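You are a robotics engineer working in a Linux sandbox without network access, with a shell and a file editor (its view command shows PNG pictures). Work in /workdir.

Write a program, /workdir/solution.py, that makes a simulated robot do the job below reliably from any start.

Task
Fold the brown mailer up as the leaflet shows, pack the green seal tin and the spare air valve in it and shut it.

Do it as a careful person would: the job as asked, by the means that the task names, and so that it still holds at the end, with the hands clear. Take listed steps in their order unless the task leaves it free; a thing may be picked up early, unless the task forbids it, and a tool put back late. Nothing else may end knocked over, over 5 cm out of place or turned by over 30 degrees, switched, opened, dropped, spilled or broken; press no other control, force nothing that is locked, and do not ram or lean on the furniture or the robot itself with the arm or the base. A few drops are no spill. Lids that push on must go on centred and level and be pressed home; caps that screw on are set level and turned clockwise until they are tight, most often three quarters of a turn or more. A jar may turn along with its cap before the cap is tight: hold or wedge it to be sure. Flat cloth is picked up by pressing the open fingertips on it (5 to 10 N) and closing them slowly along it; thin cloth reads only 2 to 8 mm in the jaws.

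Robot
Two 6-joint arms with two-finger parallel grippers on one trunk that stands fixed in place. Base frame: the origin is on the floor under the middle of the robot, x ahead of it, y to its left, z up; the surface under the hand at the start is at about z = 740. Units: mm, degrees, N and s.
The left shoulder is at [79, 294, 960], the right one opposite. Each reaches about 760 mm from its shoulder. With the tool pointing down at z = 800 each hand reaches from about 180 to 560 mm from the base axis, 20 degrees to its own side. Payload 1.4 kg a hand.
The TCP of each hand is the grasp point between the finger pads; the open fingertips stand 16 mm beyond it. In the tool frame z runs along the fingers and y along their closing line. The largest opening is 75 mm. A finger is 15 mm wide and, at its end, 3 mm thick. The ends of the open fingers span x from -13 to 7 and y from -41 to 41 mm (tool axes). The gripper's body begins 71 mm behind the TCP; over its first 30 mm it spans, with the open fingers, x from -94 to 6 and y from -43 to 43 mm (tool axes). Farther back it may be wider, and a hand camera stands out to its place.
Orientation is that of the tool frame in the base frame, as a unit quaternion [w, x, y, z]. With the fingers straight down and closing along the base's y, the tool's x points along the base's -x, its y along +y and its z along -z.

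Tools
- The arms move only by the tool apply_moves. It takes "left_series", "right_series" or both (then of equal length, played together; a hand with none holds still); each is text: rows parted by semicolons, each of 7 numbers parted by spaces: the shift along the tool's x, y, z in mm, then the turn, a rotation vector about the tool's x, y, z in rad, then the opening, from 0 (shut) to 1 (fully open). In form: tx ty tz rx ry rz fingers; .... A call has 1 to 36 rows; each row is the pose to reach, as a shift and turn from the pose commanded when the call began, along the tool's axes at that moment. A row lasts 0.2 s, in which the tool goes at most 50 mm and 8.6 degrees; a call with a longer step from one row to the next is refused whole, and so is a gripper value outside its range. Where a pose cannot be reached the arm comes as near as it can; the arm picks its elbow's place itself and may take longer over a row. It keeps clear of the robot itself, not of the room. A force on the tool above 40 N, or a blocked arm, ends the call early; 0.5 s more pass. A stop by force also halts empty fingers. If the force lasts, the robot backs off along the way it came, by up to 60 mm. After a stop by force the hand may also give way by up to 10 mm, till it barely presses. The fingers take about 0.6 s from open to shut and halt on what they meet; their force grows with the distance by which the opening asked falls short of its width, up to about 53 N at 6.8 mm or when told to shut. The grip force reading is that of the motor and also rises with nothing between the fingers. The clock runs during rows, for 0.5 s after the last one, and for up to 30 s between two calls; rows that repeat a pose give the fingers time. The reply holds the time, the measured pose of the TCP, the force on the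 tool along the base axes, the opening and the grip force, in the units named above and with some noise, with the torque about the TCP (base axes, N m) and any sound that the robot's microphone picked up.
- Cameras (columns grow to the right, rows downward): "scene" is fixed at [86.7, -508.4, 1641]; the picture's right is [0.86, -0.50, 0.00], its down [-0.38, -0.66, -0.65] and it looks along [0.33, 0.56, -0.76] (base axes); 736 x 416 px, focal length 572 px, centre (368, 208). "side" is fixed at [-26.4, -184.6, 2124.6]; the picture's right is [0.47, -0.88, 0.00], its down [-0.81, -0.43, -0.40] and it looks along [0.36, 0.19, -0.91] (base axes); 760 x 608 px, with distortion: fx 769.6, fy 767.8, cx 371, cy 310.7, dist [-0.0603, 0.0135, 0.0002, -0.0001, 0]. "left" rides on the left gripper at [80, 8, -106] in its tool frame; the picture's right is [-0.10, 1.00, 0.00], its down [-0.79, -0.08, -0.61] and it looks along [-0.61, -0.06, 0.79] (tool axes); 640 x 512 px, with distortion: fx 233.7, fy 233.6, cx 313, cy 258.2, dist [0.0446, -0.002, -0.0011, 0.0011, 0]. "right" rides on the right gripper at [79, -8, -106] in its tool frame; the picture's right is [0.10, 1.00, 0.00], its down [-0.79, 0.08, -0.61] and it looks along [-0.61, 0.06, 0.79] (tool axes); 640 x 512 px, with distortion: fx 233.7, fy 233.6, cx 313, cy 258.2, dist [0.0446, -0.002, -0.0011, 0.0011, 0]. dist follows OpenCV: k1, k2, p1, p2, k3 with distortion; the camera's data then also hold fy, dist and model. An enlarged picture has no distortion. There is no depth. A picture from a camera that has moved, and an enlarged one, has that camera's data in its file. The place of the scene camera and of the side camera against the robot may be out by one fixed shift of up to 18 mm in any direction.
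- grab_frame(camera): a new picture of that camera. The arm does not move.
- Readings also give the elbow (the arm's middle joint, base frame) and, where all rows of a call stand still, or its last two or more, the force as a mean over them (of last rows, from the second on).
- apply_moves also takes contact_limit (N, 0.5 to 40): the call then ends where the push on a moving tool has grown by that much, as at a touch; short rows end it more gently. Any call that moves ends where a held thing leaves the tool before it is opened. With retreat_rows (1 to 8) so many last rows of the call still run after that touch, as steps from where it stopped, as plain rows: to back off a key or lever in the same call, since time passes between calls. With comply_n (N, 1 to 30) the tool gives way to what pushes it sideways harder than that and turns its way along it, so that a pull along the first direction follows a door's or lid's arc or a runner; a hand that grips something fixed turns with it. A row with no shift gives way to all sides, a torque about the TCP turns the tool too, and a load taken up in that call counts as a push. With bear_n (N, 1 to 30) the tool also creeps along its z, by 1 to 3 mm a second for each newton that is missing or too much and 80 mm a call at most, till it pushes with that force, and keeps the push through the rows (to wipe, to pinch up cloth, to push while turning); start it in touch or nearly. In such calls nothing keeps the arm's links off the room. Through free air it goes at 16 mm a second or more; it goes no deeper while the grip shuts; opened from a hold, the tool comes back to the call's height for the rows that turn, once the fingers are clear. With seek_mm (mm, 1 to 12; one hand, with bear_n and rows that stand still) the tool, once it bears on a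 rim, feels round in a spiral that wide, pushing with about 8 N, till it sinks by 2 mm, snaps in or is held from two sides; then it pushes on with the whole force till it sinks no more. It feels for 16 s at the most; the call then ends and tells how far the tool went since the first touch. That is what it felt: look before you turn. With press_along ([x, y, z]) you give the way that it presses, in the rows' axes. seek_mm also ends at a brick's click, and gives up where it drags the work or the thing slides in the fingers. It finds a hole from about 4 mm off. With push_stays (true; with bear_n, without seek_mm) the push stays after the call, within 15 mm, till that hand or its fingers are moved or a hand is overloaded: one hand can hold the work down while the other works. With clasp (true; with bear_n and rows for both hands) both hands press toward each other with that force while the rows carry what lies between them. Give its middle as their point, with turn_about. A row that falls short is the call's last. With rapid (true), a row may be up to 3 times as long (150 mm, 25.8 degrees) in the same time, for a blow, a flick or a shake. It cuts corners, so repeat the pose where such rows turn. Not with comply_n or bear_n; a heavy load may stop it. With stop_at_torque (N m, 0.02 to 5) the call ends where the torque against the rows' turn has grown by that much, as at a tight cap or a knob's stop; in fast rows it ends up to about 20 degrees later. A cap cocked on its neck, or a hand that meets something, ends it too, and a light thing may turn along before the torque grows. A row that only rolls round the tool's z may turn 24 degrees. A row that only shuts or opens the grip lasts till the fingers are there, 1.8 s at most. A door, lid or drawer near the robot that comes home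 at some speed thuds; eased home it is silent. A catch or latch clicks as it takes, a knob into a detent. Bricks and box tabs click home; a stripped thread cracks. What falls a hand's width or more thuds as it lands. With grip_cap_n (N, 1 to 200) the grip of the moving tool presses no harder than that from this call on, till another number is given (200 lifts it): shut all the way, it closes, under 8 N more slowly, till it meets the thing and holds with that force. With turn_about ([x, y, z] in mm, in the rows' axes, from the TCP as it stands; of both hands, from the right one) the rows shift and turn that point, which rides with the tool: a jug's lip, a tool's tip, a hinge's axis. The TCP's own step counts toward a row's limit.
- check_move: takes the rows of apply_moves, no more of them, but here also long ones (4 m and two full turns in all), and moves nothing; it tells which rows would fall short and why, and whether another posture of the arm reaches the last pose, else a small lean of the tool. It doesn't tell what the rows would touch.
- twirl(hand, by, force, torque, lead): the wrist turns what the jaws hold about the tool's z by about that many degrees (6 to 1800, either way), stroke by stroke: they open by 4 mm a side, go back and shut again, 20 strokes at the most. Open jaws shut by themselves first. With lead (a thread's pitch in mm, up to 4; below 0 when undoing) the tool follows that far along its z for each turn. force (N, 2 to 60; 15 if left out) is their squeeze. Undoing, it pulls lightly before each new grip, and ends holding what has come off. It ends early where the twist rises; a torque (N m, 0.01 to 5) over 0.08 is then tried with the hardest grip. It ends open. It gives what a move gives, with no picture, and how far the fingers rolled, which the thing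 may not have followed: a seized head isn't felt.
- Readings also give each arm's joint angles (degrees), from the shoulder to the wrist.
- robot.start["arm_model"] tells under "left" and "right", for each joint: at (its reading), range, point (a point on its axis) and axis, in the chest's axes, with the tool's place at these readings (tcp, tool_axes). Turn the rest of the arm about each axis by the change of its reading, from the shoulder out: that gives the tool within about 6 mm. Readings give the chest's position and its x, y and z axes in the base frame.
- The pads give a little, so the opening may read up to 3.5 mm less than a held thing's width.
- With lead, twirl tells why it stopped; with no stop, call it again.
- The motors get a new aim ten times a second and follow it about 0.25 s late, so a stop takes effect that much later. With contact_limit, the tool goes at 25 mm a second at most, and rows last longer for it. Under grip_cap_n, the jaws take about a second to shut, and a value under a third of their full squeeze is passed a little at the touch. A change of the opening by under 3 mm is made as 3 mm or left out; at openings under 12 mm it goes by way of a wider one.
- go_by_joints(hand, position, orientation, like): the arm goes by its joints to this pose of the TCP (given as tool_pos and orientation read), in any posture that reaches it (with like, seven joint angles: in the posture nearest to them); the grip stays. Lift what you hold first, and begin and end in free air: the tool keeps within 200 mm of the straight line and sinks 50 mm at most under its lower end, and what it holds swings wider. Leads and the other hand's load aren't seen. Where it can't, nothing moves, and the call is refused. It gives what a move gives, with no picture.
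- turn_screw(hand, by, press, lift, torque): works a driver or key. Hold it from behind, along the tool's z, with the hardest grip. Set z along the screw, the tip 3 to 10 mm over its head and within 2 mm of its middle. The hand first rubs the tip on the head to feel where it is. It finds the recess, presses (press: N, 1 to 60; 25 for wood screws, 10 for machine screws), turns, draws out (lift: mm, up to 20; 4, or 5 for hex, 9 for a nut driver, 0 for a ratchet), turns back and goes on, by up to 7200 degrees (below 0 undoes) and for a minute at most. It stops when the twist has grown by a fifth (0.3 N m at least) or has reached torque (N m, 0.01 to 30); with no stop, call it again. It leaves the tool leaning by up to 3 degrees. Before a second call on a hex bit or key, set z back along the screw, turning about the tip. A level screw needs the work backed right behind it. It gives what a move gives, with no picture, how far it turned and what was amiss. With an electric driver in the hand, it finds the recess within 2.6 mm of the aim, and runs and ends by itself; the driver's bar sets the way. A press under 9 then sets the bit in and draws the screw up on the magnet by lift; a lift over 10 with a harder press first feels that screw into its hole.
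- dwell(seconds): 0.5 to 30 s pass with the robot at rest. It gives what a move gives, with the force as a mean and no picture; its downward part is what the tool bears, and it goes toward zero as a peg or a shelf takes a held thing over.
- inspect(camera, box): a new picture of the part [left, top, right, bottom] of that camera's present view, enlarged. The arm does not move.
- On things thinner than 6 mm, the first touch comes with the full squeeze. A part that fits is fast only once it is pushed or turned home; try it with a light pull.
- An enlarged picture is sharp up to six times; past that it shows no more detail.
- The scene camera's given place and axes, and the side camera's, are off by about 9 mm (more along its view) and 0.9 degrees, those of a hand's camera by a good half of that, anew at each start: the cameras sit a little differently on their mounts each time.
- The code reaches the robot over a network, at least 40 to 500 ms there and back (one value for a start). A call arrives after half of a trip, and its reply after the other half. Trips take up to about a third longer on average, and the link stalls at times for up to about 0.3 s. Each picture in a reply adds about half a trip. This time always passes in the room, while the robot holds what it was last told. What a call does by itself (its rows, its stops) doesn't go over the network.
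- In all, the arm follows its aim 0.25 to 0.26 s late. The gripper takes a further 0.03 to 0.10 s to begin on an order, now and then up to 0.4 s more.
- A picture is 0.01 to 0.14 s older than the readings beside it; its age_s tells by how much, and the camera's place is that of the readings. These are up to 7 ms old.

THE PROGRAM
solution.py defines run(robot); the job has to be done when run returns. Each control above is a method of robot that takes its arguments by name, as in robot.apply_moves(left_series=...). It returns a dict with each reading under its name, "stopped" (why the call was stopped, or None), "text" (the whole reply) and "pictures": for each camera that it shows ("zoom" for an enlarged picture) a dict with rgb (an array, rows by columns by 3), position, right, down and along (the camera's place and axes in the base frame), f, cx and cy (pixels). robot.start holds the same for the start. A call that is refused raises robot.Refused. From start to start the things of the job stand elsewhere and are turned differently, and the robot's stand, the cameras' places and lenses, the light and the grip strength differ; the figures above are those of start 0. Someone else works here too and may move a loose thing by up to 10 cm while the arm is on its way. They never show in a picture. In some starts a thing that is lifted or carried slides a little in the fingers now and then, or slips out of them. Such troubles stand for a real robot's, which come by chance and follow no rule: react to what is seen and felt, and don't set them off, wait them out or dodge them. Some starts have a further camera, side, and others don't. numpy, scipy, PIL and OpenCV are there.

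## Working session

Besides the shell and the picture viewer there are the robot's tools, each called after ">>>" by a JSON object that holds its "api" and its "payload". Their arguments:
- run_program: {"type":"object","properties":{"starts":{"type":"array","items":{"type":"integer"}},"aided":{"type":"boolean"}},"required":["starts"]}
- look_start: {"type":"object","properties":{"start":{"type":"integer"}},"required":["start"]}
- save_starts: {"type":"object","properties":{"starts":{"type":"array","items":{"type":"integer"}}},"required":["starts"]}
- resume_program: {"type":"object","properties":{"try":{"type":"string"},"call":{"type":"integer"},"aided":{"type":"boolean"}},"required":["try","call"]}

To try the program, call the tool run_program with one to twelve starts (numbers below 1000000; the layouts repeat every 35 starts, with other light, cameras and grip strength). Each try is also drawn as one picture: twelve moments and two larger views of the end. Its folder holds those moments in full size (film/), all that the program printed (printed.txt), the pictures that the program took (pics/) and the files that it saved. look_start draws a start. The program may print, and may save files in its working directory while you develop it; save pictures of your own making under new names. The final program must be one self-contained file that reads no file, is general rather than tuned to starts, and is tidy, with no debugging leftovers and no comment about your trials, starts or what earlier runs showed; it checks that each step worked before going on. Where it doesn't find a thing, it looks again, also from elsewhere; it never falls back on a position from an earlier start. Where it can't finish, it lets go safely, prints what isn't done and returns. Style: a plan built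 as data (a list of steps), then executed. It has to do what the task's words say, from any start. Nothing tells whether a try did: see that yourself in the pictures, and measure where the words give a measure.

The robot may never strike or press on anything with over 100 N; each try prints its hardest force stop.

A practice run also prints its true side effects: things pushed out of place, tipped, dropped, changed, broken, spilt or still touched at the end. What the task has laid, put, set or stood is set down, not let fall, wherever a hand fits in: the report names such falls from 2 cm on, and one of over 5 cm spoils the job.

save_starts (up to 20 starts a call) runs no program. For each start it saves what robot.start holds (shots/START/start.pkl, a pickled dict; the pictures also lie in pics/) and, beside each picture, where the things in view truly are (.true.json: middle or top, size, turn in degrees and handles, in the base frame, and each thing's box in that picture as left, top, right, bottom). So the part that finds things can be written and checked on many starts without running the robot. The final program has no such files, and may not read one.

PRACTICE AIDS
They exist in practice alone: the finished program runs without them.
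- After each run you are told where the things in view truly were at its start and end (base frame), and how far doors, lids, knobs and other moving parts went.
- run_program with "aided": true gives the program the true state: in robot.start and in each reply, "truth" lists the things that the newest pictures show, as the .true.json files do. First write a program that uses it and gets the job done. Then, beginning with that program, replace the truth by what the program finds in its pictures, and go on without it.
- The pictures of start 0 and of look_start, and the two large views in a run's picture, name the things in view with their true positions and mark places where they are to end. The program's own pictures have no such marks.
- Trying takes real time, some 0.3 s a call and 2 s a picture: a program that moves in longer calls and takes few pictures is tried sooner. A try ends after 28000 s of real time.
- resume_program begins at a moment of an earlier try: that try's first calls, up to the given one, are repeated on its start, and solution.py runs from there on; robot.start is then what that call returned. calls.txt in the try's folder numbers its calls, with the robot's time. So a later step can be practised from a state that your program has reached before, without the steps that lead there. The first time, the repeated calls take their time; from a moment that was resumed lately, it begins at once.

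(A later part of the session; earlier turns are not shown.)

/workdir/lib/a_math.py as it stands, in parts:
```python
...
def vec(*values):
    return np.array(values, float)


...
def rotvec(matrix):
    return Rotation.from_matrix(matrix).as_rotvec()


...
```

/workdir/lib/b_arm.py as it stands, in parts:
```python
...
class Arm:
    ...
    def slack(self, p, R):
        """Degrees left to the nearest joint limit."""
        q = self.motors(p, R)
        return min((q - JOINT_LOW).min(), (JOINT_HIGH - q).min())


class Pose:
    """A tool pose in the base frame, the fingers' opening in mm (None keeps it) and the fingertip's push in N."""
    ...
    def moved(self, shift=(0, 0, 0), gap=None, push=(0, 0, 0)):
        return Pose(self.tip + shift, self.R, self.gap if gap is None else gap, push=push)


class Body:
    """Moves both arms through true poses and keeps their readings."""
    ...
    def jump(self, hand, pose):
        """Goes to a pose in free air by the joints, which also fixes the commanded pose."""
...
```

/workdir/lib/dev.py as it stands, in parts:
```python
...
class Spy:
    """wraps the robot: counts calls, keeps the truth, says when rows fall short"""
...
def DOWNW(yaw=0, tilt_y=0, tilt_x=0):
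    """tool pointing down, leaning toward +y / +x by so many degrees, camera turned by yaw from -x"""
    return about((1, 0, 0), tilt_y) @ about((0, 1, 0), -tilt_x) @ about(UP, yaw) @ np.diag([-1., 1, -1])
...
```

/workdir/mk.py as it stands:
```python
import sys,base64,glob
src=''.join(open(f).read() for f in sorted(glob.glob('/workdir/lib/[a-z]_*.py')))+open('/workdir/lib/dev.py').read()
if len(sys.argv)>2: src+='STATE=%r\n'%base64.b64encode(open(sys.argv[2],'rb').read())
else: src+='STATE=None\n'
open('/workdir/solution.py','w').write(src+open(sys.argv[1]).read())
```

>>> {"api": "run_program", "payload": {"starts": [5,3], "aided": true}}

```text
start 5: the program ran to its end; ended at 85 s after 56 calls; force stops 1, the hardest at 43 N; side effects: parcel is still touched; picture: runs/024_start5/film.png
truly, at the start (base frame, mm): brown mailer middle [429.0, -55.0, 741.0], turned -80.0 degrees; green seal tin middle [387.0, 261.0, 748.0], turned 145.0 degrees; brown mailer inside top [433.0, -54.0, 743.0], turned -80.0 degrees; spare air valve middle [538.0, -284.0, 749.0], turned 16.0 degrees; brown mailer left front ear middle [330.0, 41.0, 741.0], turned to -0.0 degrees (shut 90.0, open 0.0); brown mailer left wall top middle [401.0, 100.0, 741.0], turned to -0.0 degrees (shut 90.0, open 0.0); brown mailer left outer wall middle [407.0, 67.0, 741.0], turned to -0.0 degrees (shut 90.0, open 0.0); brown mailer left inner wall middle [395.0, 133.0, 741.0], turned to -0.0 degrees (shut 90.0, open 0.0); brown mailer front wall middle [348.0, -69.0, 741.0], turned to 0.0 degrees (shut 90.0, open 0.0); brown mailer left back ear middle [488.0, 70.0, 741.0], turned to 0.0 degrees (shut 90.0, open 0.0); brown mailer back wall middle [510.0, -41.0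, 741.0], turned to -0.0 degrees (shut 90.0, open 0.0); brown mailer right front ear middle [369.0, -180.0, 741.0], turned to -0.0 degrees (shut 90.0, open 0.0); brown mailer right outer wall middle [451.0, -177.0, 741.0], turned to -0.0 degrees (shut 90.0, open 0.0); brown mailer left lid wing middle [570.0, 76.0, 741.0], turned to 0.0 degrees (shut 90.0, open 0.0); brown mailer right inner wall middle [463.0, -243.0, 741.0], turned to -0.0 degrees (shut 90.0, open 0.0); brown mailer right wall top middle [457.0, -210.0, 741.0], turned to -0.0 degrees (shut 90.0, open 0.0)
truly, at the end (base frame, mm): brown mailer middle [438.0, -54.0, 741.0], turned -79.0 degrees; green seal tin middle [387.0, 261.0, 748.0], turned 145.0 degrees; brown mailer inside top [442.0, -54.0, 743.0], turned -79.0 degrees; spare air valve middle [538.0, -284.0, 749.0], turned 16.0 degrees; brown mailer back wall middle [519.0, -39.0, 742.0], turned to 0.0 degrees (shut 90.0, open 0.0); brown mailer front wall middle [358.0, -70.0, 742.0], turned to 0.1 degrees (shut 90.0, open 0.0); brown mailer left back ear middle [496.0, 71.0, 742.0], turned to 0.0 degrees (shut 90.0, open 0.0); brown mailer left outer wall middle [414.0, 67.0, 742.0], turned to 0.0 degrees (shut 90.0, open 0.0); brown mailer right back ear middle [538.0, -150.0, 742.0], turned to 0.0 degrees (shut 90.0, open 0.0); brown mailer lid middle [597.0, -24.0, 742.0], turned to -0.0 degrees (shut 90.0, open 0.0); brown mailer right outer wall middle [461.0, -176.0, 742.0], turned to 0.0 degrees (shut 90.0, open 0.0); brown mailer right front ear middle [380.0, -180.0, 742.0], turned to 0.0 degrees (shut 90.0, open 0.0); brown mailer left front ear middle [338.0, 41.0, 742.0], turned to 0.0 degrees (shut 90.0, open 0.0); brown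 mailer left wall top middle [408.0, 101.0, 742.0], turned to -0.0 degrees (shut 90.0, open 0.0); brown mailer left lid wing middle [578.0, 79.0, 742.0], turned to 0.0 degrees (shut 90.0, open 0.0); brown mailer right wall top middle [468.0, -209.0, 742.0], turned to -0.0 degrees (shut 90.0, open 0.0)
truly, parts that move: brown mailer left front ear turns from 90 (shut) to 0 (open) degrees: -0 at the start, -0 to -0 on the way, 0 at the end; brown mailer left wall top turns from 90 (shut) to 0 (open) degrees: -0 at the start, -0 to -0 on the way, -0 at the end; brown mailer left outer wall turns from 90 (shut) to 0 (open) degrees: -0 at the start, -0 to -0 on the way, 0 at the end; brown mailer left inner wall turns from 90 (shut) to 0 (open) degrees: -0 at the start, -0 to -0 on the way, -0 at the end; brown mailer front wall turns from 90 (shut) to 0 (open) degrees: 0 at the start, 0 to 3.7 on the way, 0.1 at the end; brown mailer left back ear turns from 90 (shut) to 0 (open) degrees: 0 at the start, 0 to 0 on the way, 0 at the end; brown mailer back wall turns from 90 (shut) to 0 (open) degrees: -0 at the start, -0 to -0 on the way, 0 at the end; brown mailer right front ear turns from 90 (shut) to 0 (open) degrees: -0 at the start, -0 to -0 on the way, 0 at the end
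miss [1.3 1.1 0.8 1.3 0.8 1.1] mailer [427.4 -52.2 -79.8] [429.0, -55.0, 741.0] -80.0
CHECKPOINT cal call 32
   STOP 34 stopped in row 9 (left hand): the force on the tool passed its limit at 43 N (the readings are from after the 
touch [  31.9 -124.5    2.7] [ 2.3 30.6  2.3] [2.3, -0.4, 7.3] [-1.8, 3.2, 13.4]
pre [  31.9 -103.9    3.3]
55 [ 29.3 -76.   52.7] front=0 RFE=0 LFE=0 RO=0 [438.0, -54.0, 741.0] -79.0
90 [ 26.6 -46.6  43.4] front=0 RFE=0 LFE=0 RO=0 [438.0, -54.0, 741.0] -79.0
   SHORT 41 right hand out of reach, approached as far as the arm can: row 3 (row 3: the arm would meet the other arm; short by 5.0 mm and 0.0 degrees)
a110 [ 28.  -46.3  42.8] front=0 RFE=0 LFE=0 RO=0 [438.0, -54.0, 741.0] -79.0
   SHORT 43 right hand out of reach, approached as far as the arm can: row 1 (row 1: the arm would meet the other arm; short by 9.0 mm and 1.0 degrees)
   rel [ 28.1 -46.3  42.8] front=0 RFE=0 LFE=0 RO=0 [438.0, -54.0, 741.0] -79.0
   SHORT 45 right hand out of reach, approached as far as the arm can: row 1 (row 1: the arm would meet the other arm; short by 8.0 mm and 2.0 degrees)
a135 [ 28.  -46.2  42.8] front=0 RFE=0 LFE=0 RO=0 [438.0, -54.0, 741.0] -79.0
   SHORT 47 right hand out of reach, approached as far as the arm can: row 1 (row 1: the arm would meet the other arm; short by 4.0 mm and 0.0 degrees)
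   rel [ 28.  -46.1  42.8] front=0 RFE=0 LFE=0 RO=0 [438.0, -54.0, 741.0] -79.0
   SHORT 49 right hand out of reach, approached as far as the arm can: row 1 (row 1: the arm would meet the other arm; short by 9.0 mm and 2.0 degrees)
a160 [ 28.  -46.1  42.8] front=0 RFE=0 LFE=0 RO=0 [438.0, -54.0, 741.0] -79.0
   rel [  31.7 -147.1   67.3] front=0 RFE=0 LFE=0 RO=0 [438.0, -54.0, 741.0] -79.0
   SHORT 53 right hand out of reach, approached as far as the arm can: row 13 (row 13: the arm would meet the other arm; short by 8.0 mm and 0.0 degrees)
a178 [ 30.5 -49.3  36.9] front=0 RFE=0 LFE=0 RO=0 [438.0, -54.0, 741.0] -79.0
   rel [  31.6 -146.8   72.8] front=0 RFE=0 LFE=0 RO=0 [438.0, -54.0, 741.0] -79.0

start 3: the program ran to its end; ended at 83 s after 56 calls; force stops 1, the hardest at 44 N; side effects: parcel is still touched; picture: runs/024_start3/film.png
truly, at the start (base frame, mm): brown mailer middle [447.0, -25.0, 741.0], turned -82.0 degrees; green seal tin middle [506.0, 349.0, 748.0], turned 11.0 degrees; brown mailer inside top [451.0, -25.0, 743.0], turned -82.0 degrees; spare air valve middle [421.0, -317.0, 749.0], turned 23.0 degrees; brown mailer front wall middle [366.0, -36.0, 741.0], turned to 0.0 degrees (shut 90.0, open 0.0); brown mailer right front ear middle [383.0, -148.0, 741.0], turned to -0.0 degrees (shut 90.0, open 0.0); brown mailer left front ear middle [352.0, 75.0, 741.0], turned to -0.0 degrees (shut 90.0, open 0.0); brown mailer right outer wall middle [465.0, -148.0, 741.0], turned to -0.0 degrees (shut 90.0, open 0.0); brown mailer right wall top middle [469.0, -181.0, 741.0], turned to -0.0 degrees (shut 90.0, open 0.0); brown mailer right inner wall middle [474.0, -214.0, 741.0], turned to -0.0 degrees (shut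 90.0, open 0.0); brown mailer left outer wall middle [430.0, 98.0, 741.0], turned to -0.0 degrees (shut 90.0, open 0.0); brown mailer back wall middle [529.0, -14.0, 741.0], turned to -0.0 degrees (shut 90.0, open 0.0); brown mailer right back ear middle [543.0, -125.0, 741.0], turned to 0.0 degrees (shut 90.0, open 0.0); brown mailer left wall top middle [425.0, 131.0, 741.0], turned to -0.0 degrees (shut 90.0, open 0.0); brown mailer left inner wall middle [421.0, 164.0, 741.0], turned to -0.0 degrees (shut 90.0, open 0.0); brown mailer left back ear middle [511.0, 98.0, 741.0], turned to 0.0 degrees (shut 90.0, open 0.0)
truly, at the end (base frame, mm): brown mailer middle [460.0, -24.0, 741.0], turned -82.0 degrees; green seal tin middle [506.0, 349.0, 748.0], turned 11.0 degrees; brown mailer inside top [464.0, -23.0, 743.0], turned -82.0 degrees; spare air valve middle [421.0, -317.0, 749.0], turned 23.0 degrees; brown mailer back wall middle [541.0, -12.0, 742.0], turned to 0.0 degrees (shut 90.0, open 0.0); brown mailer front wall middle [379.0, -36.0, 742.0], turned to 0.5 degrees (shut 90.0, open 0.0); brown mailer left back ear middle [523.0, 99.0, 742.0], turned to 0.0 degrees (shut 90.0, open 0.0); brown mailer left outer wall middle [442.0, 99.0, 742.0], turned to 0.0 degrees (shut 90.0, open 0.0); brown mailer right back ear middle [556.0, -123.0, 742.0], turned to 0.0 degrees (shut 90.0, open 0.0); brown mailer right outer wall middle [478.0, -147.0, 742.0], turned to 0.0 degrees (shut 90.0, open 0.0); brown mailer right front ear middle [397.0, -147.0, 742.0], turned to 0.0 degrees (shut 90.0, open 0.0); brown mailer lid middle [620.0, 0.0, 742.0], turned to -0.0 degrees (shut 90.0, open 0.0); brown mailer left front ear middle [364.0, 75.0, 742.0],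 turned to 0.0 degrees (shut 90.0, open 0.0); brown mailer left wall top middle [437.0, 132.0, 742.0], turned to -0.0 degrees (shut 90.0, open 0.0); brown mailer right wall top middle [483.0, -180.0, 742.0], turned to -0.0 degrees (shut 90.0, open 0.0); brown mailer left lid wing middle [605.0, 103.0, 742.0], turned to 0.0 degrees (shut 90.0, open 0.0)
truly, parts that move: brown mailer front wall turns from 90 (shut) to 0 (open) degrees: 0 at the start, 0 to 4.1 on the way, 0.5 at the end; brown mailer right front ear turns from 90 (shut) to 0 (open) degrees: -0 at the start, -0 to -0 on the way, 0 at the end; brown mailer left front ear turns from 90 (shut) to 0 (open) degrees: -0 at the start, -0 to -0 on the way, 0 at the end; brown mailer right outer wall turns from 90 (shut) to 0 (open) degrees: -0 at the start, -0 to -0 on the way, 0 at the end; brown mailer right wall top turns from 90 (shut) to 0 (open) degrees: -0 at the start, -0 to -0 on the way, -0 at the end; brown mailer right inner wall turns from 90 (shut) to 0 (open) degrees: -0 at the start, -0 to -0 on the way, -0 at the end; brown mailer left outer wall turns from 90 (shut) to 0 (open) degrees: -0 at the start, -0 to -0 on the way, 0 at the end; brown mailer back wall turns from 90 (shut) to 0 (open) degrees: -0 at the start, -0 to -0 on the way, 0 at the end
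miss [1.2 1.1 0.7 1.2 0.8 1. ] mailer [439.3 -35.1 -83.1] [447.0, -25.0, 741.0] -82.0
CHECKPOINT cal call 32
   STOP 34 stopped in row 9 (left hand): the force on the tool passed its limit at 44 N (the readings are from after the 
touch [  31.8 -125.5    2.1] [ 3.2 28.9  3.5] [0.9, 1.0, 4.1] [-1.7, 1.7, 13.4]
pre [  32.5 -103.3    2.4]
55 [ 25.7 -75.7  52. ] front=0 RFE=0 LFE=0 RO=0 [460.0, -24.0, 741.0] -82.0
90 [ 28.3 -48.3  41.8] front=0 RFE=0 LFE=0 RO=0 [460.0, -24.0, 741.0] -82.0
   SHORT 41 right hand out of reach, approached as far as the arm can: row 3 (row 3: the arm would meet the other arm; short by 5.0 mm and 0.0 degrees)
a110 [ 28.2 -46.4  42.2] front=0 RFE=0 LFE=0 RO=0 [460.0, -24.0, 741.0] -82.0
   SHORT 43 right hand out of reach, approached as far as the arm can: row 1 (row 1: the arm would meet the other arm; short by 8.0 mm and 1.0 degrees)
   rel [ 28.2 -46.3  42.2] front=0 RFE=0 LFE=0 RO=0 [460.0, -24.0, 741.0] -82.0
   SHORT 45 right hand out of reach, approached as far as the arm can: row 1 (row 1: the arm would meet the other arm; short by 9.0 mm and 2.0 degrees)
a135 [ 28.1 -46.3  42.2] front=0 RFE=0 LFE=0 RO=0 [460.0, -24.0, 741.0] -82.0
   SHORT 47 right hand out of reach, approached as far as the arm can: row 1 (row 1: the arm would meet the other arm; short by 4.0 mm and 0.0 degrees)
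   rel [ 28.1 -46.2  42.2] front=0 RFE=0 LFE=0 RO=0 [460.0, -24.0, 741.0] -82.0
   SHORT 49 right hand out of reach, approached as far as the arm can: row 1 (row 1: the arm would meet the other arm; short by 10.0 mm and 2.0 degrees)
a160 [ 28.1 -46.1  42.2] front=0 RFE=0 LFE=0 RO=0 [460.0, -24.0, 741.0] -82.0
   rel [  32.8 -143.7   66. ] front=0 RFE=0 LFE=0 RO=0 [460.0, -24.0, 741.0] -82.0
a178 [ 31.3 -50.   29.4] front=0 RFE=0 LFE=0 RO=0 [460.0, -24.0, 741.0] -82.0
   rel [  32.9 -144.3   66.1] front=0 RFE=0 LFE=0 RO=0 [460.0, -24.0, 741.0] -82.0
```

```bash
cd /workdir; cat > src/x4.py <<'E'
import re
def run(robot):
    spy = Spy(robot); body = Body(spy)
    park = lambda s: Pose(vec(330, s * 300, 880), DOWNW(), 75)
    body.jump('left', park(1)); body.jump('right', park(-1))
    rng=np.random.default_rng(1); out=[]
    def series(h,poses,g):
        p0,R0=body.arms[h].command
        return '; '.join(' '.join(f'{v:.4f}' for v in (*(R0.T@(P.p-p0)),*rotvec(R0.T@P.R),g)) for P in poses)
    def rand(h,s,c):
        for _ in range(200):
            R=DOWNW(-s*rng.uniform(-70,130),-s*rng.uniform(-10,55),rng.uniform(-15,45)); P=Pose(c+vec(rng.uniform(-70,70),0,rng.uniform(0,60)),R)
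            if all(body.arms[h].slack(Q.p,Q.R)>3 for Q in (P.moved((0,s*-10,0)),P.moved((0,s*170,0)))): return P
    for k in range(330):
        g=k%2
        if k<250:
            c=vec(400,rng.uniform(-50,0),745); L=rand('left',1,c); Rr=rand('right',-1,c)
            ds=[170,170]+list(np.linspace(165,0,34)); LP=[L.moved((0,d,0)) for d in ds]; RP=[Rr.moved((0,-d,0)) for d in ds]
            t=robot.check_move(left_series=series('left',LP,g),right_series=series('right',RP,g))['text']
        else:
            c=vec(400,rng.uniform(-300,50),745); Rr=Pose(c+vec(0,0,rng.uniform(0,60)),DOWNW(rng.uniform(-70,130),rng.uniform(-10,55),rng.uniform(-15,55)))
            RP=[Rr.moved((-d,0,0)) for d in [0,0]+list(np.linspace(7,240,34))]; LP=[park(1)]*36
            t=robot.check_move(right_series=series('right',RP,g))['text']
        out.append((k,g,[(P.p,P.R) for P in LP],[(P.p,P.R) for P in RP],t))
        if k in (0,1,2,250,251): print(t[:420])
    pickle.dump(out,open('guard.pkl','wb'))
E
python3 mk.py src/x4.py
```

```text
(no output)
```

>>> {"api": "run_program", "payload": {"starts": [5]}}

```text
start 5: the program ran to its end; ended at 61 s after 332 calls; force stops 0; side effects: none; picture: runs/025_start5/film.png
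truly, at the start (base frame, mm): brown mailer middle [429.0, -55.0, 741.0], turned -80.0 degrees; green seal tin middle [387.0, 261.0, 748.0], turned 145.0 degrees; brown mailer inside top [433.0, -54.0, 743.0], turned -80.0 degrees; spare air valve middle [538.0, -284.0, 749.0], turned 16.0 degrees; brown mailer left front ear middle [330.0, 41.0, 741.0], turned to -0.0 degrees (shut 90.0, open 0.0); brown mailer left wall top middle [401.0, 100.0, 741.0], turned to -0.0 degrees (shut 90.0, open 0.0); brown mailer left outer wall middle [407.0, 67.0, 741.0], turned to -0.0 degrees (shut 90.0, open 0.0); brown mailer left inner wall middle [395.0, 133.0, 741.0], turned to -0.0 degrees (shut 90.0, open 0.0); brown mailer front wall middle [348.0, -69.0, 741.0], turned to 0.0 degrees (shut 90.0, open 0.0); brown mailer left back ear middle [488.0, 70.0, 741.0], turned to 0.0 degrees (shut 90.0, open 0.0); brown mailer back wall middle [510.0, -41.0, 741.0], turned to -0.0 degrees (shut 90.0, open 0.0); brown mailer right front ear middle [369.0, -180.0, 741.0], turned to -0.0 degrees (shut 90.0, open 0.0); brown mailer right outer wall middle [451.0, -177.0, 741.0], turned to -0.0 degrees (shut 90.0, open 0.0); brown mailer left lid wing middle [570.0, 76.0, 741.0], turned to 0.0 degrees (shut 90.0, open 0.0); brown mailer right inner wall middle [463.0, -243.0, 741.0], turned to -0.0 degrees (shut 90.0, open 0.0); brown mailer right wall top middle [457.0, -210.0, 741.0], turned to -0.0 degrees (shut 90.0, open 0.0)
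truly, at the end (base frame, mm): brown mailer middle [429.0, -55.0, 741.0], turned -80.0 degrees; green seal tin middle [387.0, 261.0, 748.0], turned 145.0 degrees; brown mailer inside top [433.0, -54.0, 743.0], turned -80.0 degrees; spare air valve middle [538.0, -284.0, 749.0], turned 16.0 degrees; brown mailer right front ear middle [369.0, -180.0, 741.0], turned to -0.0 degrees (shut 90.0, open 0.0); brown mailer right inner wall middle [463.0, -243.0, 741.0], turned to -0.0 degrees (shut 90.0, open 0.0); brown mailer right wall top middle [457.0, -210.0, 741.0], turned to -0.0 degrees (shut 90.0, open 0.0); brown mailer right outer wall middle [451.0, -177.0, 741.0], turned to -0.0 degrees (shut 90.0, open 0.0); brown mailer left inner wall middle [395.0, 133.0, 741.0], turned to -0.0 degrees (shut 90.0, open 0.0); brown mailer left wall top middle [401.0, 100.0, 741.0], turned to -0.0 degrees (shut 90.0, open 0.0); brown mailer front wall middle [348.0, -69.0, 741.0], turned to 0.0 degrees (shut 90.0, open 0.0); brown mailer left outer wall middle [407.0, 67.0, 741.0], turned to -0.0 degrees (shut 90.0, open 0.0); brown mailer right back ear middle [528.0, -152.0, 741.0], turned to 0.0 degrees (shut 90.0, open 0.0); brown mailer left front ear middle [330.0, 41.0, 741.0], turned to -0.0 degrees (shut 90.0, open 0.0); brown mailer left back ear middle [488.0, 70.0, 741.0], turned to 0.0 degrees (shut 90.0, open 0.0); leaflet middle [649.0, 370.0, 873.0], turned -82.0 degrees
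truly, parts that move: brown mailer left front ear turns from 90 (shut) to 0 (open) degrees: -0 at the start, -0 to -0 on the way, -0 at the end; brown mailer left wall top turns from 90 (shut) to 0 (open) degrees: -0 at the start, -0 to -0 on the way, -0 at the end; brown mailer left outer wall turns from 90 (shut) to 0 (open) degrees: -0 at the start, -0 to -0 on the way, -0 at the end; brown mailer left inner wall turns from 90 (shut) to 0 (open) degrees: -0 at the start, -0 to -0 on the way, -0 at the end; brown mailer front wall turns from 90 (shut) to 0 (open) degrees: 0 at the start, 0 to 0 on the way, 0 at the end; brown mailer left back ear turns from 90 (shut) to 0 (open) degrees: 0 at the start, 0 to 0 on the way, 0 at the end; brown mailer back wall turns from 90 (shut) to 0 (open) degrees: -0 at the start, -0 to -0 on the way, -0 at the end; brown mailer right front ear turns from 90 (shut) to 0 (open) degrees: -0 at the start, -0 to -0 on the way, -0 at the end
every row is in reach
every row is in reach
every row is in reach
right hand would fall short: row 11, 12, 13, 14, 15, 16, 17, 18, 19, 20, 21, 22, 23, 24, 25, 26, 27, 28, 29, 30, 31, 32, 33, 34, 35, 36 (row 11: joint 3 at its end (1 is at the shoulder); short by 7.0 mm and 0.0 degrees; no clear posture reaches the last pose from here)
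right hand would fall short: row 21, 22, 23, 24, 25, 26, 27, 28, 29, 30, 31, 32, 33, 34, 35, 36 (row 21: the arm would meet the robot's body; short by 4.0 mm and 0.0 degrees; no clear posture reaches the last pose from here)
```

```bash
cd /workdir && ls && wc -l lib/*.py src/*.py && cat lib/a_math.py lib/b_arm.py
```

```text
calib.py
fingerfit.py
fingerfit2.py
fit2.py
geo.py
lib
mk.py
pics
rect.py
runs
sheet.py
shots
solution.py
src
start0
summ.py
v
   51 lib/a_math.py
  228 lib/b_arm.py
   99 lib/c_view.py
  113 lib/d_mailer.py
   77 lib/dev.py
   65 lib/e_eyes.py
   82 src/base0.py
   24 src/e1.py
   18 src/e2.py
   25 src/e3.py
   23 src/e4.py
   21 src/e5.py
   24 src/e6.py
   21 src/kin.py
    2 src/x1.py
   18 src/x2.py
   21 src/x3.py
   26 src/x4.py
  938 total
import cv2
import numpy as np
from scipy.ndimage import map_coordinates
from scipy.spatial.transform import Rotation

HANDS = ("left", "right")
TABLE = 740.0
UP = np.array([0.0, 0.0, 1.0])


# ---------------------------------------------------------------- geometry

def vec(*values):
    return np.array(values, float)


def cos(degrees):
    return np.cos(np.radians(degrees))


def sin(degrees):
    return np.sin(np.radians(degrees))


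def unit(v):
    return v / np.maximum(np.linalg.norm(v, axis=-1, keepdims=True), 1e-9)


def wrap(degrees):
    return (degrees + 180.0) % 360.0 - 180.0


def turn(rotvec):
    return cv2.Rodrigues(np.asarray(rotvec, float))[0]


def about(axis, degrees):
    return turn(np.asarray(axis, float) * np.radians(degrees))


def rotvec(matrix):
    return Rotation.from_matrix(matrix).as_rotvec()


def frame(z, x):
    """Axes with the given z, and x as near to the given one as may be."""
    z, x = unit(vec(*z)), vec(*x)
    x = unit(x - z * (x @ z))
    return np.c_[x, np.cross(z, x), z]


# ---------------------------------------------------------------- the arms

UPPER_ARM, FOREARM, WRIST_LINK, SHOULDER_OFFSET, ELBOW_BEND = 264.0, 252.2, 74.1, 20.0, 13.8
WRIST_IN_TOOL = vec(-44, 0, -166.2)
TIP = vec(-1, 0, 16)
JOINT_LOW, JOINT_HIGH = vec(-140, -80, 20, -86, -84, -115), vec(140, 116, 170, 86, 84, 115)
FRICTION_LAG = vec(0.0, 0.35, 0.35, 0.75, 0.65, 0.7)
STIFFNESS = vec(300, 200, 200, 17, 17, 12)
# Joint offsets (degrees), give of shoulder, elbow and wrist under weight, tool offset (mm).
CALIBRATION_SPREAD = vec(1, 1.5, 1.5, 2.5, 2.5, 3, 0.3, 0.6, 0.8, 1.5, 1.5, 1.5)


class Arm:
    """Kinematics of one arm, with what is known of its errors. Joint angles are in degrees."""

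    def __init__(self, hand):
        self.hand = hand
        self.shoulder = vec(60, 300 if hand == "left" else -300, 960)
        self.calibration = np.zeros(len(CALIBRATION_SPREAD))
        self.mount = np.zeros(6)
        self.command = None
        self.aim = None
        self.push = np.zeros(3)
        self.opening = 1.0
        self.lead = np.zeros(6)
        self.trim = np.zeros(6)

    def solve(self, p, R):
        w = p + R @ WRIST_IN_TOOL - self.shoulder
        yaw = np.degrees(np.arctan2(w[1], w[0]))
        out, across, z = vec(cos(yaw), sin(yaw), 0), vec(-sin(yaw), cos(yaw), 0), R[:, 2]
        lean = np.degrees(np.arctan2(z @ out, z[2])) % 360
        side = np.degrees(np.arcsin(np.clip(z @ across, -1, 1)))
        r, h = w @ out - SHOULDER_OFFSET - WRIST_LINK * sin(lean), w[2] - WRIST_LINK * cos(lean)
        bend = (r * r + h * h - UPPER_ARM ** 2 - FOREARM ** 2) / (2 * UPPER_ARM * FOREARM)
        elbow = np.degrees(np.arccos(np.clip(bend, -1, 1)))
        lift = np.degrees(np.arctan2(r, h) - np.arctan2(FOREARM * sin(elbow), UPPER_ARM + FOREARM * cos(elbow)))
        x = out * cos(lean) - UP * sin(lean)
        roll = np.degrees(np.arctan2(R[:, 0] @ np.cross(z, x), R[:, 0] @ x))
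        return vec(yaw, lift, elbow + ELBOW_BEND, lean - lift - elbow - ELBOW_BEND, side, roll)

    def chain(self, q):
        """The places of shoulder, elbow, forearm's end and wrist, and the tool's axes."""
        out, across = vec(cos(q[0]), sin(q[0]), 0), vec(-sin(q[0]), cos(q[0]), 0)
        points, lean = [self.shoulder + SHOULDER_OFFSET * out], q[1] + q[2] + q[3]
        for length, angle in ((UPPER_ARM, q[1]), (FOREARM, q[1] + q[2] - ELBOW_BEND), (WRIST_LINK, lean)):
            points.append(points[-1] + length * (out * sin(angle) + UP * cos(angle)))
        z = (out * sin(lean) + UP * cos(lean)) * cos(q[4]) + across * sin(q[4])
        x = out * cos(lean) - UP * sin(lean)
        x = x * cos(q[5]) + np.cross(z, x) * sin(q[5])
        return np.array(points), np.c_[x, np.cross(z, x), z]

    def forward(self, q):
        points, R = self.chain(q)
        return points[3] - R @ WRIST_IN_TOOL, R

    def error(self, q, calibration):
        points, R = self.chain(q)
        reach = (np.r_[points, [points[3] + 56 * R[:, 2]]] @ vec(cos(q[0]), sin(q[0]), 0)) / 100
        load = [sum(mass * (reach[at] - reach[joint]) for at, mass in ((1, 1.0), (2, 0.8), (4, 1.0)) if at > joint)
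                for joint in range(3)]
        return calibration[:6] + np.r_[0, calibration[6:9] * (load - vec(10, 4, 0)), 0, 0]

    def true_pose(self, q, calibration=None):
        """Where the tool really is when the motors read q."""
        calibration = self.calibration if calibration is None else calibration
        p, R = self.forward(q + self.error(q, calibration))
        return p + R @ calibration[9:], R

    def motors(self, p, R):
        """The motor readings at which the tool really is at this pose."""
        q = self.solve(p - R @ self.calibration[9:], R)
        return q - self.error(q - self.calibration[:6], self.calibration)

    def strain(self, q, push):
        """How far the soft joints must be sent beyond q for the fingertip to push with this force."""
        if not push.any():
            return np.zeros(6)
        tips = np.array([p + R @ TIP for p, R in map(self.forward, [q, *(q + 0.1 * np.eye(6))])])
        torque = (tips[1:] - tips[0]) @ push / 1000 / np.radians(0.1)
        return np.degrees(torque / STIFFNESS)

    def slack(self, p, R):
        """Degrees left to the nearest joint limit."""
        q = self.motors(p, R)
        return min((q - JOINT_LOW).min(), (JOINT_HIGH - q).min())


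class Pose:
    """A tool pose in the base frame, the fingers' opening in mm (None keeps it) and the fingertip's push in N."""

    def __init__(self, point, axes, gap=None, of=TIP, push=(0, 0, 0)):
        self.p, self.R, self.gap, self.push = point - axes @ of, axes, gap, vec(*push)

    @property
    def tip(self):
        return self.p + self.R @ TIP

    def moved(self, shift=(0, 0, 0), gap=None, push=(0, 0, 0)):
        return Pose(self.tip + shift, self.R, self.gap if gap is None else gap, push=push)


class Body:
    """Moves both arms through true poses and keeps their readings."""

    def __init__(self, robot):
        self.robot = robot
        self.arms = {hand: Arm(hand) for hand in HANDS}
        self.reply = robot.start
        for hand, arm in self.arms.items():
            arm.opening = self.gap(hand) / 75
            self.resync(hand)

    def reading(self, hand):
        w, x, y, z = self.reply[hand + "_orientation"]
        return vec(*self.reply[hand + "_tool_pos"]), Rotation.from_quat([x, y, z, w]).as_matrix()

    def joints(self, hand):
        return self.arms[hand].solve(*self.reading(hand))

    def pose(self, hand):
        return Pose(*self.arms[hand].true_pose(self.joints(hand)), of=np.zeros(3))

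    def aimed(self, hand):
        arm = self.arms[hand]
        return Pose(*arm.true_pose(arm.aim), of=np.zeros(3), push=arm.push)

    def lag(self, hand):
        """How far the fingertip stands from where it was sent."""
        return self.pose(hand).tip - self.aimed(hand).tip

    def gap(self, hand):
        return self.reply[hand + "_finger_gap"]

    def resync(self, hand):
        arm = self.arms[hand]
        arm.command, arm.aim = self.reading(hand), self.joints(hand)
        arm.lead, arm.push = np.zeros(6), np.zeros(3)

    def jump(self, hand, pose):
        """Goes to a pose in free air by the joints, which also fixes the commanded pose."""
        arm = self.arms[hand]
        q = arm.motors(pose.p, pose.R)
        p, R = arm.forward(q)
        x, y, z, w = Rotation.from_matrix(R).as_quat()
        self.reply = self.robot.go_by_joints(hand=hand, position=[float(v) for v in p],
                                             orientation=[float(v) for v in (w, x, y, z)])
        arm.command, arm.aim, arm.lead, arm.push = (p, R), q, np.zeros(6), np.zeros(3)

    def rows(self, paths, step, swing):
        """Cuts the paths into rows of joint angles and openings, played together."""
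        now = {hand: (self.aimed(hand), self.arms[hand].opening) for hand in paths}
        rows = {hand: [] for hand in paths}
        for i in range(max(map(len, paths.values()))):
            legs, count = {}, 1
            for hand, path in paths.items():
                (a, opening), b, arm = now[hand], path[min(i, len(path) - 1)], self.arms[hand]
                qa, qb = arm.motors(a.p, a.R), arm.motors(b.p, b.R)
                turned = rotvec(a.R.T @ b.R)
                way, angle = np.linalg.norm(b.tip - a.tip), np.degrees(np.linalg.norm(turned))
                if swing:
                    stations = [arm.forward(qa + f * (qb - qa)) for f in np.linspace(0, 1, 7)]
                    way = 6 * max(np.linalg.norm(v[0] - u[0]) for u, v in zip(stations, stations[1:]))
                    angle = 6 * np.degrees(max(np.linalg.norm(rotvec(u[1].T @ v[1])) for u, v in zip(stations, stations[1:])))
                change = np.linalg.norm(b.push - a.push)
                count = max(count, int(np.ceil(max(way / step, angle / 6.5, change / (4 + step / 4)))))
                now[hand] = b, opening if b.gap is None else b.gap / 75
                legs[hand] = a, b, qa, qb, turned, opening
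            for hand, (a, b, qa, qb, turned, opening) in legs.items():
                for f in np.arange(1, count + 1) / count:
                    at = Pose(a.tip + f * (b.tip - a.tip), a.R @ turn(f * turned))
                    q = qa + f * (qb - qa) if swing else self.arms[hand].motors(at.p, at.R)
                    rows[hand].append((q, opening + f * (now[hand][1] - opening), a.push + f * (b.push - a.push)))
        return rows

    def move(self, paths, step=25, swing=False, hold=0, **options):
        """Leads the fingertips along straight lines (or, with swing, by the joints). False when stopped."""
        paths = {hand: path if isinstance(path, list) else [path] for hand, path in paths.items()}
        rows = {hand: row + row[-1:] * hold for hand, row in self.rows(paths, step, swing).items()}
        sent = {}
        for hand, row in rows.items():
            arm, sent[hand] = self.arms[hand], []
            before, lead = arm.aim, arm.lead
            for q, opening, push in row:
                lead = np.clip(lead + 3 * (q - before), -FRICTION_LAG, FRICTION_LAG)
                sent[hand].append((arm.forward(q + lead + arm.trim + arm.strain(q, push)), opening, q, lead, push))
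                before = q
        return self.play(sent, options)

    def play(self, sent, options):
        while any(sent.values()):
            count = min(36, *map(len, sent.values()))
            for hand, row in sent.items():
                R0 = self.arms[hand].command[1]
                count = min([count] + [i for i in range(1, count) if np.trace(R0.T @ row[i][0][1]) < -0.6])
            series = {}
            for hand, row in sent.items():
                p0, R0 = self.arms[hand].command
                lines, last = [], (p0, R0)
                for (p, R), opening, *_ in row[:count]:
                    shift, turned = p - last[0], rotvec(last[1].T @ R)
                    part = min(1, 49 / (np.linalg.norm(shift) + 1e-9), 0.148 / (np.linalg.norm(turned) + 1e-9))
                    last = last[0] + part * shift, last[1] @ turn(part * turned)
                    numbers = *(R0.T @ (last[0] - p0)), *rotvec(R0.T @ last[1]), np.clip(opening, 0, 1)
                    lines.append(" ".join(f"{v:.5f}" for v in numbers))
                series[hand + "_series"] = "; ".join(lines)
                arm = self.arms[hand]
                arm.command, (_, arm.opening, arm.aim, arm.lead, arm.push) = last, row[count - 1]
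                sent[hand] = row[count:]
            self.reply = self.robot.apply_moves(**series, **options)
            if self.reply["stopped"]:
                for hand in sent:
                    self.resync(hand)
                return False
        return True

    def settle(self, *hands, within=1.0):
        """Trims the commands till the free fingertips stand where they were sent."""
        for _ in range(4):
            off = [hand for hand in hands if np.linalg.norm(self.lag(hand)) > within]
            if not off:
                return
            for hand in off:
                arm = self.arms[hand]
                arm.trim = np.clip(arm.trim + 0.9 * (arm.aim - self.joints(hand)), -3, 3)
            self.move({hand: self.aimed(hand) for hand in off})
```

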